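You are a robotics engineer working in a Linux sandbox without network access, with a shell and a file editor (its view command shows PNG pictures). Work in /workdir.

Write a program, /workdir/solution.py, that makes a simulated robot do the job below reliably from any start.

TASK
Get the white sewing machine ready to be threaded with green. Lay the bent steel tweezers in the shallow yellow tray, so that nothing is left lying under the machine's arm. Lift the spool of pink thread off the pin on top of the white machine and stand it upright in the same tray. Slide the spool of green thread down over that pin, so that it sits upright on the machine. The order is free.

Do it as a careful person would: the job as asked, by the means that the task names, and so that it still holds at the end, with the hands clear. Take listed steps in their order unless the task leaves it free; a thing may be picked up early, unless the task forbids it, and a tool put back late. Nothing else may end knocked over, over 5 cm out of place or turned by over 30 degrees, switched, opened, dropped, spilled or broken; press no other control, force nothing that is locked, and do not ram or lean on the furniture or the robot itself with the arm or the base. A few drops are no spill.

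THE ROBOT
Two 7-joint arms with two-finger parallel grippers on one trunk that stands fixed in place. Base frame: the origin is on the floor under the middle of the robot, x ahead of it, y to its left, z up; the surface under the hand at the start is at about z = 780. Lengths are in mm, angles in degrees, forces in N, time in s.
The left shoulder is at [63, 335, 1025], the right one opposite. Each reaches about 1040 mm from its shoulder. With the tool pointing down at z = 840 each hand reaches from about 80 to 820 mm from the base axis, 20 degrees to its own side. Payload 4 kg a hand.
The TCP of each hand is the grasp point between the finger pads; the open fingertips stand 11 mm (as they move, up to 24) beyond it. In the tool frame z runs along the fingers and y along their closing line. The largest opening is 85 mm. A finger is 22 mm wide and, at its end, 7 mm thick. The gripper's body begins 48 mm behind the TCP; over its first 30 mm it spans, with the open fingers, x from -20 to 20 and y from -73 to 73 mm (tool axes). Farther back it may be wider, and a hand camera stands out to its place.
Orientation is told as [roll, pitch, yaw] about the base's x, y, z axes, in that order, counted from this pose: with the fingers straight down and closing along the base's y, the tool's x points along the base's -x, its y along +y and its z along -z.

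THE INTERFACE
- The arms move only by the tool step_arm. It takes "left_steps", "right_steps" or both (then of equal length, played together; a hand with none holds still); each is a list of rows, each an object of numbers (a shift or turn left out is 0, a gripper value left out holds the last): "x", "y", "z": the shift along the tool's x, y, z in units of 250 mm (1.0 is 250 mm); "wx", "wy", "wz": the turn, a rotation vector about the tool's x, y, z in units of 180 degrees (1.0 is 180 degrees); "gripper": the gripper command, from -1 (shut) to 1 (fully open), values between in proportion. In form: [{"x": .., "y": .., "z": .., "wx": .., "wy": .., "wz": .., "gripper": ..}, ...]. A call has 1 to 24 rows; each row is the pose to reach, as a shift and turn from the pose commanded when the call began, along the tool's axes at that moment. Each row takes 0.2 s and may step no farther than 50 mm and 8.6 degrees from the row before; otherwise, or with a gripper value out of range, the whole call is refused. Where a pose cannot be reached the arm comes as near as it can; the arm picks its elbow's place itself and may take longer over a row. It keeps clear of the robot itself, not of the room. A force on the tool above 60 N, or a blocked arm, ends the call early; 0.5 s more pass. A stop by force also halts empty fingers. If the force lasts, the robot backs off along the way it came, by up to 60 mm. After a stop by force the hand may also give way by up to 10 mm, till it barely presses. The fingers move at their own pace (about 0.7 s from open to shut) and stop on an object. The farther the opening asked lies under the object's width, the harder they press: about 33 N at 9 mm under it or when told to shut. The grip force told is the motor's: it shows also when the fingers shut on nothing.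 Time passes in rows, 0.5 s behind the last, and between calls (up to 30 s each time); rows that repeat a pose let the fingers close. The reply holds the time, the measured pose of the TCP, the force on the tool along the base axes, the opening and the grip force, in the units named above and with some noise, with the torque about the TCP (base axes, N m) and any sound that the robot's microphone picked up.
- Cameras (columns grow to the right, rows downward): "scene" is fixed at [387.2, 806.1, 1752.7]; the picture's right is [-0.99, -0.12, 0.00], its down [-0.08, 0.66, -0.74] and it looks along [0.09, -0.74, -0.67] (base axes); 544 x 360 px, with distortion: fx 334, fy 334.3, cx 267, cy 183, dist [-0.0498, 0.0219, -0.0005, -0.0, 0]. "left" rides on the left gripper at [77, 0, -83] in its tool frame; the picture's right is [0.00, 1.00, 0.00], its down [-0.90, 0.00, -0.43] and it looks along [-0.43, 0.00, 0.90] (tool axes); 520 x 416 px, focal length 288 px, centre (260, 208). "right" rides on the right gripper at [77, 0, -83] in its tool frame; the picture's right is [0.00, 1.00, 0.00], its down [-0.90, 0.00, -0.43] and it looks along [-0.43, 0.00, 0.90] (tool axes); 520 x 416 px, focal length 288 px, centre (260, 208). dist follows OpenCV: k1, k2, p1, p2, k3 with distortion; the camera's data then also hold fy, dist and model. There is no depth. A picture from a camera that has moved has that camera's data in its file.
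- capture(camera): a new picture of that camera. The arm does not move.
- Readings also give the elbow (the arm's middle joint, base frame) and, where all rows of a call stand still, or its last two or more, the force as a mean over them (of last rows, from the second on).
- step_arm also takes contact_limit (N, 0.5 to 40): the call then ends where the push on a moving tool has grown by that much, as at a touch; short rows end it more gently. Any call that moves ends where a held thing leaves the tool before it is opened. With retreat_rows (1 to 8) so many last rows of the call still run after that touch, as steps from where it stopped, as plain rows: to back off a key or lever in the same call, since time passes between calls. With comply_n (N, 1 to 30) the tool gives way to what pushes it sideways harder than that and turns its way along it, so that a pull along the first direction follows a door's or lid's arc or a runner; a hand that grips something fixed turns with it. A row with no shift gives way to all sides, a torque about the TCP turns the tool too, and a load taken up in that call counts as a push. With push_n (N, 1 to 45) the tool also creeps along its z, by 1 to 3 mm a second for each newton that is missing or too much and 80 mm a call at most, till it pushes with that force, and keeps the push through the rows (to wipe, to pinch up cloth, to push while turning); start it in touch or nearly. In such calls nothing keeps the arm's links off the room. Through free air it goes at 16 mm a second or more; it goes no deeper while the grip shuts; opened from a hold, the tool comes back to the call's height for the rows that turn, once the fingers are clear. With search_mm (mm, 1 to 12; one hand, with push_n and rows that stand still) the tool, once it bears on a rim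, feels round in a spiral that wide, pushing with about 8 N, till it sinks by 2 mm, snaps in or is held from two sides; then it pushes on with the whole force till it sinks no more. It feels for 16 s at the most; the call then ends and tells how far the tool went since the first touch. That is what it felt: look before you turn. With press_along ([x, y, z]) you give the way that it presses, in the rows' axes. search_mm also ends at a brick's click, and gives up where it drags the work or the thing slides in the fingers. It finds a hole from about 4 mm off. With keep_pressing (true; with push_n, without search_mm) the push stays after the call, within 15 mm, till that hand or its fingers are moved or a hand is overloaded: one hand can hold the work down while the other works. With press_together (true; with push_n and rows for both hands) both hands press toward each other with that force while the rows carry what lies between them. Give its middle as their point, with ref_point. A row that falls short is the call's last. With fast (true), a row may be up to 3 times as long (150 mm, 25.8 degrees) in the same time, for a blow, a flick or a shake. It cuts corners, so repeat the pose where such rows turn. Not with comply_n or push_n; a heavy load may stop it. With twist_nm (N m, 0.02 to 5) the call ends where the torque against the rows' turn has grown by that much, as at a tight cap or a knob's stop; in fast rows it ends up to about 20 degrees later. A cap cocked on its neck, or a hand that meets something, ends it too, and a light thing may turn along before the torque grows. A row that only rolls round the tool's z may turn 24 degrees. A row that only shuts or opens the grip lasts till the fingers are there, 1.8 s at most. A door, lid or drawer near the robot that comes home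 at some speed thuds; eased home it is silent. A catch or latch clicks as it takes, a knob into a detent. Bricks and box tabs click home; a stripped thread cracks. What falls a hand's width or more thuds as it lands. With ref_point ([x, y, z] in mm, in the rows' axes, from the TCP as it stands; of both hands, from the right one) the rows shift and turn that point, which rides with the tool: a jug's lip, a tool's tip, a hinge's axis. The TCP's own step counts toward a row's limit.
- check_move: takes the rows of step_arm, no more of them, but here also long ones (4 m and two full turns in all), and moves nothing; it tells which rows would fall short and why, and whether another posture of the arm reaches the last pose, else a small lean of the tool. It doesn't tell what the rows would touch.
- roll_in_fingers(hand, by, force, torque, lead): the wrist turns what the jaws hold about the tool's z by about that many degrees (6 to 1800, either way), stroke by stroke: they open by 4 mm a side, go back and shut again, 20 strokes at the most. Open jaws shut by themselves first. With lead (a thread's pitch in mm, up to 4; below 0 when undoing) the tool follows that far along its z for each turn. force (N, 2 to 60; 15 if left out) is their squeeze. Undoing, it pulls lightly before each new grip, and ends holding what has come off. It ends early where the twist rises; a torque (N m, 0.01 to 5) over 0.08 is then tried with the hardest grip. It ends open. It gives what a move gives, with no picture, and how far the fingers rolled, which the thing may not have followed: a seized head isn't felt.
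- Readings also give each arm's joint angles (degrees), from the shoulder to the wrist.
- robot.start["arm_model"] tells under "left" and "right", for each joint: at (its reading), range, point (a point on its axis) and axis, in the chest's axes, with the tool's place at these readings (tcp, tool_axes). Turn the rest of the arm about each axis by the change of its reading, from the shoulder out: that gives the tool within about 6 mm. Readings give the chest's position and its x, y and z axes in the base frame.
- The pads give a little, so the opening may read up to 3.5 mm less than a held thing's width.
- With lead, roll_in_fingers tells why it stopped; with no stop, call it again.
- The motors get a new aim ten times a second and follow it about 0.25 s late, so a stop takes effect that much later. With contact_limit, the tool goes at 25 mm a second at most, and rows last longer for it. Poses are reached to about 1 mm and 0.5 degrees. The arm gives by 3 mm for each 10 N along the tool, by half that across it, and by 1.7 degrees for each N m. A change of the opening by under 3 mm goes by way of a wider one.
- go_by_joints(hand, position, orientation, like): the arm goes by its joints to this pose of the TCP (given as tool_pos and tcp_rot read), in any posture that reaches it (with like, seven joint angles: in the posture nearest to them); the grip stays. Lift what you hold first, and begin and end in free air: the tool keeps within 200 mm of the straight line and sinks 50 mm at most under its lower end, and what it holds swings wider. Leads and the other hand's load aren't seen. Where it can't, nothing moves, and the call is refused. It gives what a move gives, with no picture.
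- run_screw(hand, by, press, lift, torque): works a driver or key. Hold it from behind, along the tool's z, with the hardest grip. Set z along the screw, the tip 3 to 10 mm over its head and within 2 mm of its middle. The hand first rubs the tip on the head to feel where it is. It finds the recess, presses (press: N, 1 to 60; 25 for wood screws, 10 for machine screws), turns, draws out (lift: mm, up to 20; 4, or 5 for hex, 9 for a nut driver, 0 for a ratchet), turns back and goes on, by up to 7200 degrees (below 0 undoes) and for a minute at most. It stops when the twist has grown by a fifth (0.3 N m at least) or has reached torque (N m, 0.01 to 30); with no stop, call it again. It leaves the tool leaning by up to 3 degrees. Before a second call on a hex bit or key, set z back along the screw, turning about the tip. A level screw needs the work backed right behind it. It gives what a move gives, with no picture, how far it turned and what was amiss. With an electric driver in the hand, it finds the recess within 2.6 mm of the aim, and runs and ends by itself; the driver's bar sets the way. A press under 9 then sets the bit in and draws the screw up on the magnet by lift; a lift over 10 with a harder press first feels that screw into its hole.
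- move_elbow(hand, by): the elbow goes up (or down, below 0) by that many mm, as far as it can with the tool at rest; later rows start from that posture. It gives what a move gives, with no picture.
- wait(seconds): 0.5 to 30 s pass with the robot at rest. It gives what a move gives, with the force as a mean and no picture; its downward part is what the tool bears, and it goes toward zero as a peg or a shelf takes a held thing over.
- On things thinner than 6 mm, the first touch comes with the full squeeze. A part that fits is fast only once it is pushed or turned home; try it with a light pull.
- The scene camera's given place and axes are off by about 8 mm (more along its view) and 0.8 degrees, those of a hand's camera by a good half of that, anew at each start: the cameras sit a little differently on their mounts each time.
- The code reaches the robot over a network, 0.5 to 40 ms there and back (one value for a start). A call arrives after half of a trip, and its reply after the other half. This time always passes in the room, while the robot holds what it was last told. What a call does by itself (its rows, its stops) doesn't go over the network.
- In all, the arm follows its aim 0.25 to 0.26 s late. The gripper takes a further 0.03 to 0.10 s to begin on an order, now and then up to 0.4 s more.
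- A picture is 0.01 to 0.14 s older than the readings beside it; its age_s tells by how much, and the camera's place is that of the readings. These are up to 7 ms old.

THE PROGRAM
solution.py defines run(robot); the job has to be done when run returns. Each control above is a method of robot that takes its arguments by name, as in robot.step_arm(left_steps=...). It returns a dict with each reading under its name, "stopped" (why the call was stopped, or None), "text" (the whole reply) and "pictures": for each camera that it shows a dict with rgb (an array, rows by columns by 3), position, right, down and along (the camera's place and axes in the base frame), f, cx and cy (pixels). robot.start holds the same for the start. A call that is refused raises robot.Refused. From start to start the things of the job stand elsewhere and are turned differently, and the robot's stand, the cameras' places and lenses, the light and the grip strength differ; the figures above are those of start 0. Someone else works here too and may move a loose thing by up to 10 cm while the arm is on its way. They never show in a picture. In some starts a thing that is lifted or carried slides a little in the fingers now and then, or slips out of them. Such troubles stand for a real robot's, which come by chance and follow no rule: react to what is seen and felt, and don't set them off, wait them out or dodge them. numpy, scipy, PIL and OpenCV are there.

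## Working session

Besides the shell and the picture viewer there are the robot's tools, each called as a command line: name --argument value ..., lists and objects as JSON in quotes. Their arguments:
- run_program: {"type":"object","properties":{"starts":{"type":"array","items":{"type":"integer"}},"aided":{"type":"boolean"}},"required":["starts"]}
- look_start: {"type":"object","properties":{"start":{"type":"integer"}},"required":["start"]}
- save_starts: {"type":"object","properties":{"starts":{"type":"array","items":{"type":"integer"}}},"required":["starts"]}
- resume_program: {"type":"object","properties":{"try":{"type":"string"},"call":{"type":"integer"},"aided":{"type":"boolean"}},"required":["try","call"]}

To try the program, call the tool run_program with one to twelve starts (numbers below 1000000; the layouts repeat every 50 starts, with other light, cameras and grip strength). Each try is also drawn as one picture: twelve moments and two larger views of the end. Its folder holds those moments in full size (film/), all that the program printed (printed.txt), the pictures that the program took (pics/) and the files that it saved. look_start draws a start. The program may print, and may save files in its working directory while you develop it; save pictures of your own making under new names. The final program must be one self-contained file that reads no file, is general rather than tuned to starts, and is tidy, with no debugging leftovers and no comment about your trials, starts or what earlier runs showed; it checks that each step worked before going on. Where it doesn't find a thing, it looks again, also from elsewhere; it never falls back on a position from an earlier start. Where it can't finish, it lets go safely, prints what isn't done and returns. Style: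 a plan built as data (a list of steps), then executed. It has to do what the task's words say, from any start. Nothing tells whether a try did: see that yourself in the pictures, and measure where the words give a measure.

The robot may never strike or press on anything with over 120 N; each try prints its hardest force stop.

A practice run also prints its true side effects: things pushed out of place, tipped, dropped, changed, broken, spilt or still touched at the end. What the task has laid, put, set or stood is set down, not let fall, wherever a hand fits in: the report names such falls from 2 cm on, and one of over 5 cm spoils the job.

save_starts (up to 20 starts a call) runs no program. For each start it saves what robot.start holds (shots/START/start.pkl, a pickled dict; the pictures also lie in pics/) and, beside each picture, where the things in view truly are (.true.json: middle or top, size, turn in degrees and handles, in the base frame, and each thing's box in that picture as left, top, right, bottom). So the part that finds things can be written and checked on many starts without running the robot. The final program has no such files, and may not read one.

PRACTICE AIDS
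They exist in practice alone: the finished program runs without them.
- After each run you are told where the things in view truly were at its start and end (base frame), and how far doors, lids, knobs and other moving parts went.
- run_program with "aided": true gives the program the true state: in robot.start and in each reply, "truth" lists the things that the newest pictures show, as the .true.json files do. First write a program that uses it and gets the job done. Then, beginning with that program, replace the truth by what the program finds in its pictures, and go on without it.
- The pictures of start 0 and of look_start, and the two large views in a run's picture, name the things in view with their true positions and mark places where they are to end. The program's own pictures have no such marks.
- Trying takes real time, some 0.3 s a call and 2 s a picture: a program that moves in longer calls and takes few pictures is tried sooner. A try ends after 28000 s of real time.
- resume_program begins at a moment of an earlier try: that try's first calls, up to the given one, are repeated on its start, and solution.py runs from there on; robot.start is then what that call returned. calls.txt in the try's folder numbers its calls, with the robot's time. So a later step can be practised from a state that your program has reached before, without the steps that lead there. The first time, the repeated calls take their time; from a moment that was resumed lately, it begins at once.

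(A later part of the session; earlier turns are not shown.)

View /workdir/pics/z.png

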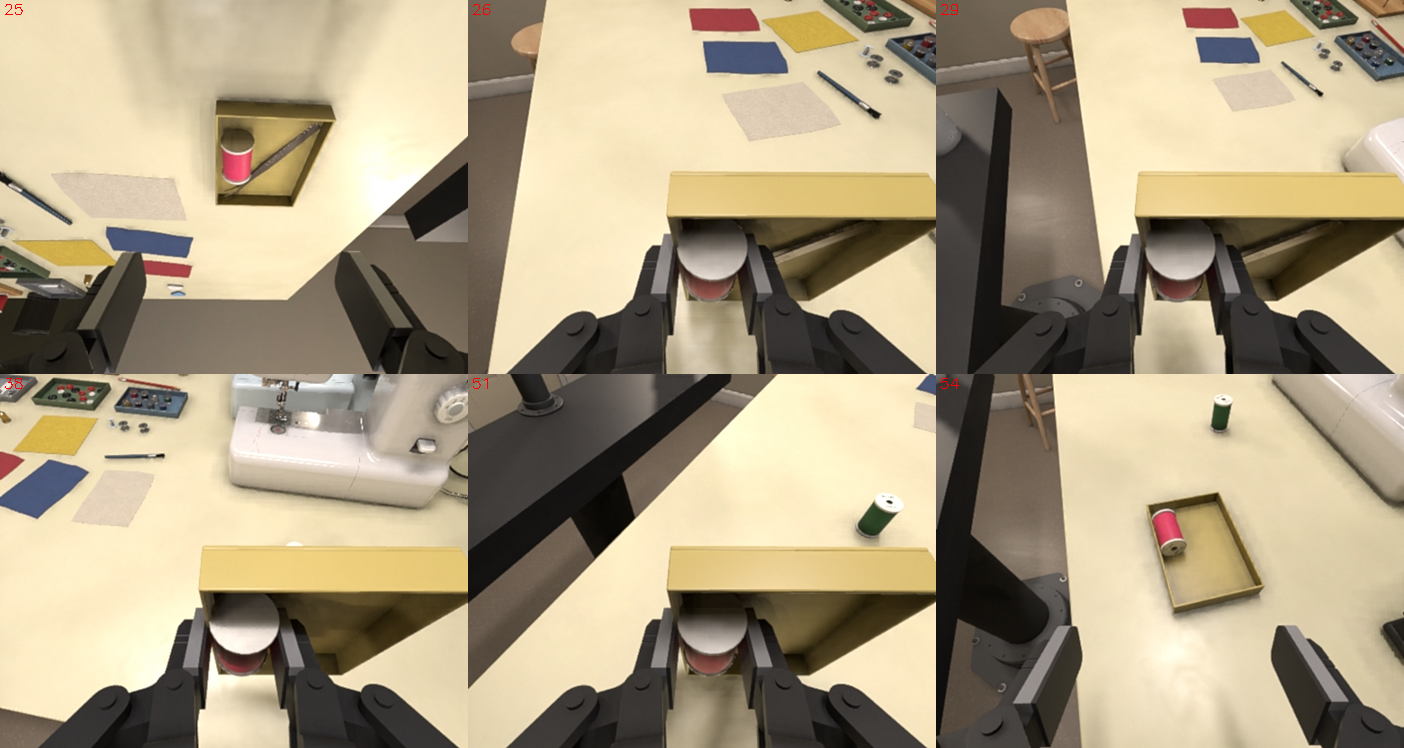

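```bash
cd /workdir; ls; cat mk.sh; wc -l dev/*.py
```

```text
cal.py
cal2.py
dev
dev_024
g1.txt
heldcases.pkl
lay.py
lg.py
mk.sh
mock.py
mont.py
mounts.pkl
mounts0.pkl
mounts1.pkl
mountsA0.pkl
mountsA1.pkl
p1.txt
pics
runs
sh.py
shots
solution.py
start0
t1.py
t1.txt
t2.py
t2.txt
t3.py
t4.py
t5.py
t6.py
t7.py
t8.py
tab.py
tl.py
tm.py
tm2.py
tm3.py
tr.sh
tv1.py
tv10.py
tv11.py
tv12.py
tv13.py
tv14.py
tv15.py
tv16.py
tv17.py
tv18.py
tv19.py
tv2.pkl
tv2.py
tv3.py
tv4.py
tv5.py
tv6.py
tv7.py
tv8.py
tv9.py
twcases.pkl
vd.py
vt.py
z.py
#!/bin/bash
cd /workdir; cat dev/a_head.py dev/b_arm.py dev/c_see.py dev/d_find.py dev/e_job.py "$@" > solution.py; python3 -c "import solution"
   177 dev/a_head.py
   213 dev/b_arm.py
   168 dev/c_see.py
   259 dev/d_find.py
    14 dev/e1.py
    16 dev/e2.py
    68 dev/e3.py
    68 dev/e4.py
    18 dev/e5.py
    86 dev/e6.py
   650 dev/e_job.py
     8 dev/go0.py
    40 dev/kin.py
    58 dev/lib0.py
    22 dev/r1.py
    22 dev/r2.py
    72 dev/x_log.py
     9 dev/x_res.py
    14 dev/x_stage.py
  1982 total
```

```bash
cd /workdir; cat dev/a_head.py dev/b_arm.py
```

```text
"""Get the white sewing machine ready to be threaded with green.

The right arm does the work and finds everything with its own camera; the left arm stands aside.
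Lengths are in mm, angles in degrees, places in the base frame unless a name says otherwise.
"""
import contextlib
import copy
import functools
import itertools
import warnings
from collections import namedtuple

import cv2
import numpy as np
from scipy.spatial.transform import Rotation as Rot

UP = np.array([0.0, 0.0, 1.0])
TOOL_AT_ZERO = np.diag([-1.0, 1.0, -1.0])
CAMERA_IN_TOOL = np.array([77.0, 0.0, -83.0])
CAMERA_TILT = 25.5
PAD_GREY = np.array([0.98, 1.0, 1.07])      # the colour of the finger pads' edges in white light

# Sizes of the things and the heights of what they rest on.
TABLE, BED, PIN_FOOT, PIN_LENGTH = 780.0, 859.0, 1071.0, 47.0
SPOOL_HEIGHT, SPOOL_RADIUS = 43.0, 14.0
SPOOLS = {"pink spool": "pink", "green spool": "green"}
TWEEZERS_LENGTH = 128.0
THINNEST = {"tweezers": 0.7, "pink spool": 20, "green spool": 20}     # under these openings the fingers are empty
TRAY_FLOOR, TRAY_RIM = 782.0, 798.0
TRAY_OUTER, TRAY_INNER = np.array([65.0, 45.0]), np.array([61.0, 41.0])

# The machine as rounded boxes (low corner, high corner, rounding); origin under the pin, x to its back.
MACHINE = [
    ([-120, -64, 700], [10, 272, BED], 12),     # bed
    ([-96, -62, 700], [30, 58, 1069], 16),      # pillar
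    ([-63, 0, 985], [20, 272, 1063], 8),        # arm
    ([-56, 138, 935], [20, 272, 1063], 8),      # head
    ([-32, 186, 850], [8, 216, 950], 2),        # needle and presser foot
    ([-118, -32, 880], [-80, 26, 1040], 10),    # dials and reverse lever
    ([-75, -85, 960], [5, -50, 1040], 10),      # handwheel
    ([-54, -2, 1060], [-38, 36, 1088], 3),      # bobbin winder
    ([-62, 125, 1055], [10, 215, 1082], 5),     # tension dial and thread guides
]
BOBBIN_MARK = np.array([-55.0, 204.5, 0.0])     # the red spot under the bobbin's cover
# What stands round it: the second machine, the wall with its shelf, the pedal, the iron and the small wares.
SURROUNDINGS = [
    ([90, -70, 700], [330, 340, 1125], 10),
    ([130, -2000, 0], [900, 2000, 2500], 0),
    ([-240, -275, 700], [-100, -175, 815], 5),
    ([-330, -2000, 700], [330, -380, 930], 10),
    ([-60, 300, 700], [330, 2000, 870], 10),
]
# Where the loose end of the pink thread, hanging from its spool, could catch on the machine.
THREAD_END = 170.0
SNAG_ZONE = [([-120, -85, 700], [30, 272, PIN_FOOT + THREAD_END], 10)]
# The part of the table where loose things are looked for.
WORK_AREA = [([-506, -380, 0], [80, 600, 2000], 0)]
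# The table top and the robot's own uprights, in the base frame.
FIXTURES = [
    ([-2000, -2000, 0], [2000, 2000, TABLE], 0),
    ([-300, -110, 0], [-20, 110, 2000], 50),
    ([0, -395, 0], [125, -270, 950], 55),
]
LEFT_SHOULDER = [([0, 270, 0], [125, 395, 1120], 55)]
UNEXPLORED = [([150, -2000, 0], [2000, 2000, 1130], 0)]


class Failure(Exception):
    """A step that could not be done."""


# ---------------------------------------------------------------- geometry

def heading(yaw):
    return np.array([np.cos(np.radians(yaw)), np.sin(np.radians(yaw)), 0.0])


def yaw_of(direction):
    return float(np.degrees(np.arctan2(direction[1], direction[0])))


def unit(vector):
    return vector / np.linalg.norm(vector, axis=-1, keepdims=True)


def about_z(yaw):
    return np.column_stack([heading(yaw), heading(yaw + 90), UP])


def at_height(point, z):
    return np.array([point[0], point[1], z], float)


def wrapped(angle, period=360):
    return (angle + period / 2) % period - period / 2


def aim(yaw, dip):
    """Tool axes for fingers that point along yaw, dip under the horizon, close level and have the camera on top."""
    cos, sin = np.cos(np.radians(dip)), np.sin(np.radians(dip))
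    x, z = heading(yaw) * sin + UP * cos, heading(yaw) * cos - UP * sin
    return np.column_stack([x, np.cross(z, x), z])


def viewpoint(target, yaw, dip, distance):
    """The tool pose whose camera sees target along yaw, dip under the horizon, a little above the picture's middle."""
    rot = aim(yaw, dip - CAMERA_TILT + 7)
    return target - aim(yaw, dip)[:, 2] * distance - rot @ CAMERA_IN_TOOL, rot


def apart(poses, others):
    """How unlike two lists of poses are; a degree counts as 3 mm."""
    return max(np.linalg.norm(pos - other) + 3 * np.degrees(Rot.from_matrix(rot.T @ turned).magnitude())
               for (pos, rot), (other, turned) in zip(poses, others))


def fingertip_reach(gap):
    """How far the fingertips stand beyond the TCP; they swing forward as they shut."""
    return np.sqrt(57.5 ** 2 - (gap / 2 - 5.5) ** 2) - 33


def block(*spans, n=3):
    return list(itertools.product(*[np.linspace(a, b, n) for a, b in spans]))


@functools.lru_cache
def hand_points(gap):
    """Points on the outside of the hand, in the tool frame."""
    tip, points = fingertip_reach(gap), []
    for side in (1, -1):
        points += [(x, side * y, z) for x in (-11, 11) for y in (gap / 2, gap / 2 + 7)
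                   for z in np.linspace(tip, tip - 37, 7)]
        points += [(x, side * ((gap / 2 + 32) * (1 - t) + 68 * t), (tip - 51) * (1 - t) - 78 * t)
                   for x in (-13.5, 13.5) for t in np.linspace(0, 1, 6)]
        points += block((-13.5, 13.5), (side * 30, side * 62), (-80, -90), n=2)
        points += block((-20, 20), (side * 13, side * (gap / 2 + 14)), (tip - 44, -80))
    points += block((-35, -63), (-17, 17), (-77, -120), n=2)
    points += [(-63, y, z) for y in np.linspace(-17, 17, 5) for z in (-77, -84, -91, -100)]
    points += block((40, 85), (-45, 45), (-135, -165))
    points += [(x, y, z) for y in (-14, 14) for x, z in ((63, -90), (89, -78), (101, -104), (75, -116))]
    points += [(45 * np.cos(a), 45 * np.sin(a), z) for z in (-100, -140, -180) for a in np.arange(12) * np.pi / 6]
    return np.array(points, float)


def placed_boxes(boxes, origin=(0, 0, 0), yaw=0):
    return [(np.array(origin, float), about_z(yaw), np.add(low, r), np.subtract(high, r), r) for low, high, r in boxes]


def clearance(boxes, points):
    """Distance from each point to the nearest box, below zero inside one."""
    nearest = np.full(points.shape[:-1], np.inf)
    for origin, axes, low, high, rounding in boxes:
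        local = (points - origin) @ axes
        out = np.maximum(low - local, local - high)
        distance = np.linalg.norm(np.maximum(out, 0), axis=-1) + np.minimum(out.max(-1), 0) - rounding
        nearest = np.minimum(nearest, distance)
    return nearest


def least_clearance(boxes, points, enough):
    """The least distance between any point and any box, or enough if it is more."""
    low, high = points.reshape(-1, 3).min(axis=0), points.reshape(-1, 3).max(axis=0)
    near = [box for box in boxes if clearance([box], (low + high) / 2) < np.linalg.norm(high - low) / 2 + enough]
    return min(enough, clearance(near, points).min())


def hidden(boxes, eye, points):
    """Whether a box stands between the eye and each point."""
    blocked = np.zeros(points.shape[:-1], bool)
    for origin, axes, low, high, rounding in boxes:
        start, way = (eye - origin) @ axes, (points - eye) @ axes + 1e-9
        one, other = (low - rounding - start) / way, (high + rounding - start) / way
        enter, leave = np.minimum(one, other).max(-1), np.maximum(one, other).min(-1)
        blocked |= (enter < leave) & (enter < 1) & (leave > 0)
    return blocked


# ---------------------------------------------------------------- the arm

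class Kinematics:
    """Forward and inverse kinematics of one arm, for many postures at once."""

    def __init__(self, start, side):
        model, chest = start["arm_model"][side], np.array(start["chest position"])
        self.at = np.array(model["at"])
        self.low, self.high = np.array(model["range"]).T
        self.axis = np.array(model["axis"]) / np.linalg.norm(model["axis"], axis=1, keepdims=True)
        self.point = np.array(model["point"]) + chest
        self.tcp = np.array(model["tcp"]) + chest
        self.tool = Rot.from_matrix(np.array(model["tool_axes"]).T).as_matrix()

    def forward(self, q):
        """TCP, tool axes, joint points and Jacobian (lengths in units of 300 mm)."""
        q = np.atleast_2d(q)
        rot, shift = np.tile(np.eye(3), (len(q), 1, 1)), np.zeros((len(q), 3))
        points, axes = [], []
        for j in range(7):
            points.append(rot @ self.point[j] + shift)
            axes.append(rot @ self.axis[j])
            angle, cross = np.radians(q[:, j] - self.at[j])[:, None, None], np.cross(np.eye(3), self.axis[j])
            rot = rot @ (np.eye(3) + np.sin(angle) * cross + (1 - np.cos(angle)) * (cross @ cross))
            shift = points[-1] - rot @ self.point[j]
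        tcp, points, axes = rot @ self.tcp + shift, np.stack(points, 1), np.stack(axes, 1)
        return tcp, rot @ self.tool, points, np.concatenate([np.cross(axes, tcp[:, None] - points) / 300, axes], 2)

    def solve(self, pos, rot, q, rounds):
        """Postures near q that reach the poses, and which of them do."""
        for _ in range(rounds):
            tcp, tool, _, jac = self.forward(q)
            error = np.hstack([(pos - tcp) / 300, Rot.from_matrix(rot @ tool.transpose(0, 2, 1)).as_rotvec()])
            normal = jac.transpose(0, 2, 1) @ jac + 2e-3 * np.eye(6)
            step = (jac @ np.linalg.solve(normal, error[..., None]))[..., 0]
            step /= np.maximum(1, np.abs(step).max(1, keepdims=True) / 0.4)
            q = np.clip(q + np.degrees(step), self.low + 1, self.high - 1)
        return q, np.linalg.norm(error, axis=1) < 0.005

    def link_points(self, q):
        """Points along the middle of the upper arm, the forearm and the wrist."""
        tcp, tool, points, _ = self.forward(q)
        chain = [points[:, 1], points[:, 3], points[:, 5], tcp - 190 * tool[:, :, 2]]
        return np.stack([a + (b - a) * t for a, b in zip(chain, chain[1:]) for t in np.linspace(0.2, 1, 5)], 1)

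    def strain(self, q):
        """A cost that grows near the joints' limits and near singular postures."""
        margin = np.minimum(q - self.low, self.high - q)
        weakest = np.linalg.svd(self.forward(q)[3], compute_uv=False)[:, -1]
        return (np.maximum(0, 1 - margin / 20) ** 2).sum(1) * 60 + np.maximum(0, 1 - weakest / 0.2) ** 2 * 30


class Arm:
    """One arm: planned moves by its joints, straight moves of the tool, and the fingers."""
    LINK_RADIUS = 52

    def __init__(self, robot, side, obstacles):
        self.robot, self.side, self.obstacles = robot, side, obstacles
        self.kinematics = Kinematics(robot.start, side)
        self.random = np.random.default_rng(0)
        self.reply = robot.start
        self.pos, self.rot = self.measured()    # the pose that is commanded
        self.load = []                          # points on what the hand holds, in the tool frame

    def reading(self, name):
        return np.array(self.reply[f"{self.side}_{name}"], float)

    def measured(self):
        return self.reading("tool_pos"), Rot.from_euler("xyz", self.reading("tcp_rot"), degrees=True).as_matrix() @ TOOL_AT_ZERO

    @property
    def gap(self):
        return float(self.reading("finger_gap"))

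    def step(self, rows, **options):
        self.reply = self.robot.step_arm(**{f"{self.side}_steps": rows}, **options)
        if self.reply["stopped"]:
            self.pos, self.rot = self.measured()
        return not self.reply["stopped"]

    def line(self, pos, rot=None, stride=25, **options):
        """Move the tool straight to a pose; False if it was stopped on the way."""
        rot = self.rot if rot is None else rot
        while True:
            shift = self.rot.T @ (pos - self.pos)
            turn = Rot.from_matrix(self.rot.T @ rot).as_rotvec(degrees=True)
            count = int(max(np.linalg.norm(shift) / stride, np.linalg.norm(turn) / 5)) + 1
            shares = np.arange(1, min(count, 24) + 1) / count
            rows = [dict(zip(("x", "y", "z", "wx", "wy", "wz"), (np.r_[shift / 250, turn / 180] * s).tolist()))
                    for s in shares]
            if not self.step(rows, **options):
                return False
            self.pos = self.pos + self.rot @ shift * shares[-1]
            self.rot = self.rot @ Rot.from_rotvec(turn * shares[-1], degrees=True).as_matrix()
            if count <= 24:
                return True

    def rest(self):
        self.reply = self.robot.wait(seconds=0.5)

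    def trim(self):
        """Take out what is left between the commanded and the measured pose."""
        wanted = self.pos, self.rot
        self.rest()
        self.pos, self.rot = self.measured()
        self.line(*wanted)

    def grip(self, *gaps):
        """Move the fingers through these openings."""
        self.step([{"gripper": float(np.clip(gap / 42.5 - 1, -1, 1))} for gap in gaps])

    def link_clearance(self, q):
        points = self.kinematics.link_points(q)
        tcp, tool, joints, _ = self.kinematics.forward(q)
        hand = tcp[:, None] - tool[:, None, :, 2] * np.array([0, 60, 120])[:, None]
        upper = np.concatenate([joints[:, 1:2], points[:, :4]], 1)
        own = np.linalg.norm(hand[:, :, None] - upper[:, None], axis=-1).min((1, 2)) - 160
        return np.minimum(own, clearance(self.obstacles(), points[:, 1:]).min(1) - self.LINK_RADIUS)

    def postures(self, options):
        """For options (cost, poses) the postures from which the poses can be passed in turn, cheapest first."""
        if not options:
            return []
        kin, now = self.kinematics, self.reading("joint angles")
        each = int(np.clip(1500 // len(options), 8, 60))
        owner = np.repeat(np.arange(len(options)), each)
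        easy = np.array([0, 45, 0, 95, 0, 0, 0])
        q = easy + self.random.normal(size=(len(owner), 7)) * [45, 20, 35, 25, 50, 40, 60]
        q[::each] = now
        cost, first = np.array([option[0] for option in options], float)[owner], None
        strain = np.zeros(len(owner))
        for k in range(len(options[0][1])):
            pos, rot = (np.array([option[1][k][i] for option in options])[owner] for i in (0, 1))
            before = q
            q, good = kin.solve(pos, rot, q, 20 if k else 45)
            first = first if k else q
            room = self.link_clearance(q)
            good &= (room > 15) & (np.minimum(q - kin.low, kin.high - q).min(1) > 4)
            if k:
                good &= np.abs(q - before).max(1) < 50
            strain = np.maximum(strain, kin.strain(q) + np.maximum(0, 70 - room) * 0.5)
            owner, q, first, cost, strain = (a[good] for a in (owner, q, first, cost, strain))
            if not len(owner):
                return []
        cost += strain + np.abs(first - now).max(1) * 0.1 + np.abs(first - easy) @ [0.03, 0.1, 0.08, 0, 0.06, 0, 0.06]
        return [(owner[i], first[i]) for i in np.argsort(cost)]

    def room(self, q):
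        """The least room round the arm, the hand and what it may hold, in each posture."""
        tcp, tool, _, _ = self.kinematics.forward(q)
        points = tcp[:, None] + np.vstack([hand_points(self.gap)[::2], *self.load]) @ tool.transpose(0, 2, 1)
        return np.minimum(self.link_clearance(q), clearance(self.obstacles(), points).min(1))

    def is_free(self, *postures):
        """Whether the way keeps 35 mm of room; near its two ends it may be as tight as they are."""
        legs = [np.linspace(a, b, int(np.abs(b - a).max() / 2) + 2) for a, b in zip(postures, postures[1:])]
        room = self.room(np.vstack(legs))
        steps = np.arange(len(room))
        needed = np.minimum(35, np.minimum(room[0] - 2 + steps, room[-1] - 2 + steps[::-1]))
        return bool((room >= needed).all())

    def route(self, goal):
        """Postures that lead to the goal with room to spare, or None."""
        now = self.reading("joint angles")
        if self.is_free(now, goal):
            return [goal]
        share = self.random.uniform(0, 1, (600, 1))
        vias = now + (goal - now) * share + self.random.normal(size=(600, 7)) * self.random.uniform(4, 30, (600, 1))
        vias = np.clip(vias, self.kinematics.low + 5, self.kinematics.high - 5)
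        vias = vias[self.room(vias) > 60]
        length = np.linalg.norm(vias - now, axis=1) + np.linalg.norm(vias - goal, axis=1)
        firsts, lasts = [], []
        for via in vias[np.argsort(length)]:
            outward, onward = self.is_free(now, via), self.is_free(via, goal)
            pairs = [[via, last] for last in lasts if outward] + [[first, via] for first in firsts if onward]
            for way in [[via]] * (outward and onward) + pairs[:6]:
                if self.is_free(now, *way, goal):
                    return [*way, goal]
            firsts += [via] * outward
            lasts += [via] * onward
        return None

    def swing(self, goal, pose=None):
        """Go straight in joint space, in pieces short enough for the robot to take them as they are."""
        now = self.reading("joint angles")
        tcp = self.kinematics.forward(np.linspace(now, goal, 21))[0]
        bulge = np.linalg.norm(tcp - np.linspace(tcp[0], tcp[-1], 21), axis=1).max()
        if bulge > 110 or tcp[:, 2].min() < min(tcp[0, 2], tcp[-1, 2]) - 30:
            return self.swing((now + goal) / 2) and self.swing(goal, pose)
        pos, rot = pose or [a[0] for a in self.kinematics.forward(goal)[:2]]
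        with warnings.catch_warnings():
            warnings.simplefilter("ignore")
            angles = Rot.from_matrix(rot @ TOOL_AT_ZERO).as_euler("xyz", degrees=True)
        try:
            self.reply = self.robot.go_by_joints(hand=self.side, position=pos.tolist(), orientation=angles.tolist(),
                                                 like=goal.tolist())
        except self.robot.Refused:
            return False
        self.pos, self.rot = self.measured() if self.reply["stopped"] else (pos, rot)
        return not self.reply["stopped"]

    def travel(self, options):
        """Go to the first pose of the best option (cost, poses, ...) that can be carried out, and return that option."""
        ranked = self.postures(options)
        for index, goal in [ranked[k * k] for k in range(12) if k * k < len(ranked)]:
            route, before = self.route(goal), self.reply
            if route and all(self.swing(via) for via in route[:-1]) and self.swing(goal, options[index][1][0]):
                return options[index]
            if self.reply is not before and self.reply["stopped"]:
                break
        return None
```

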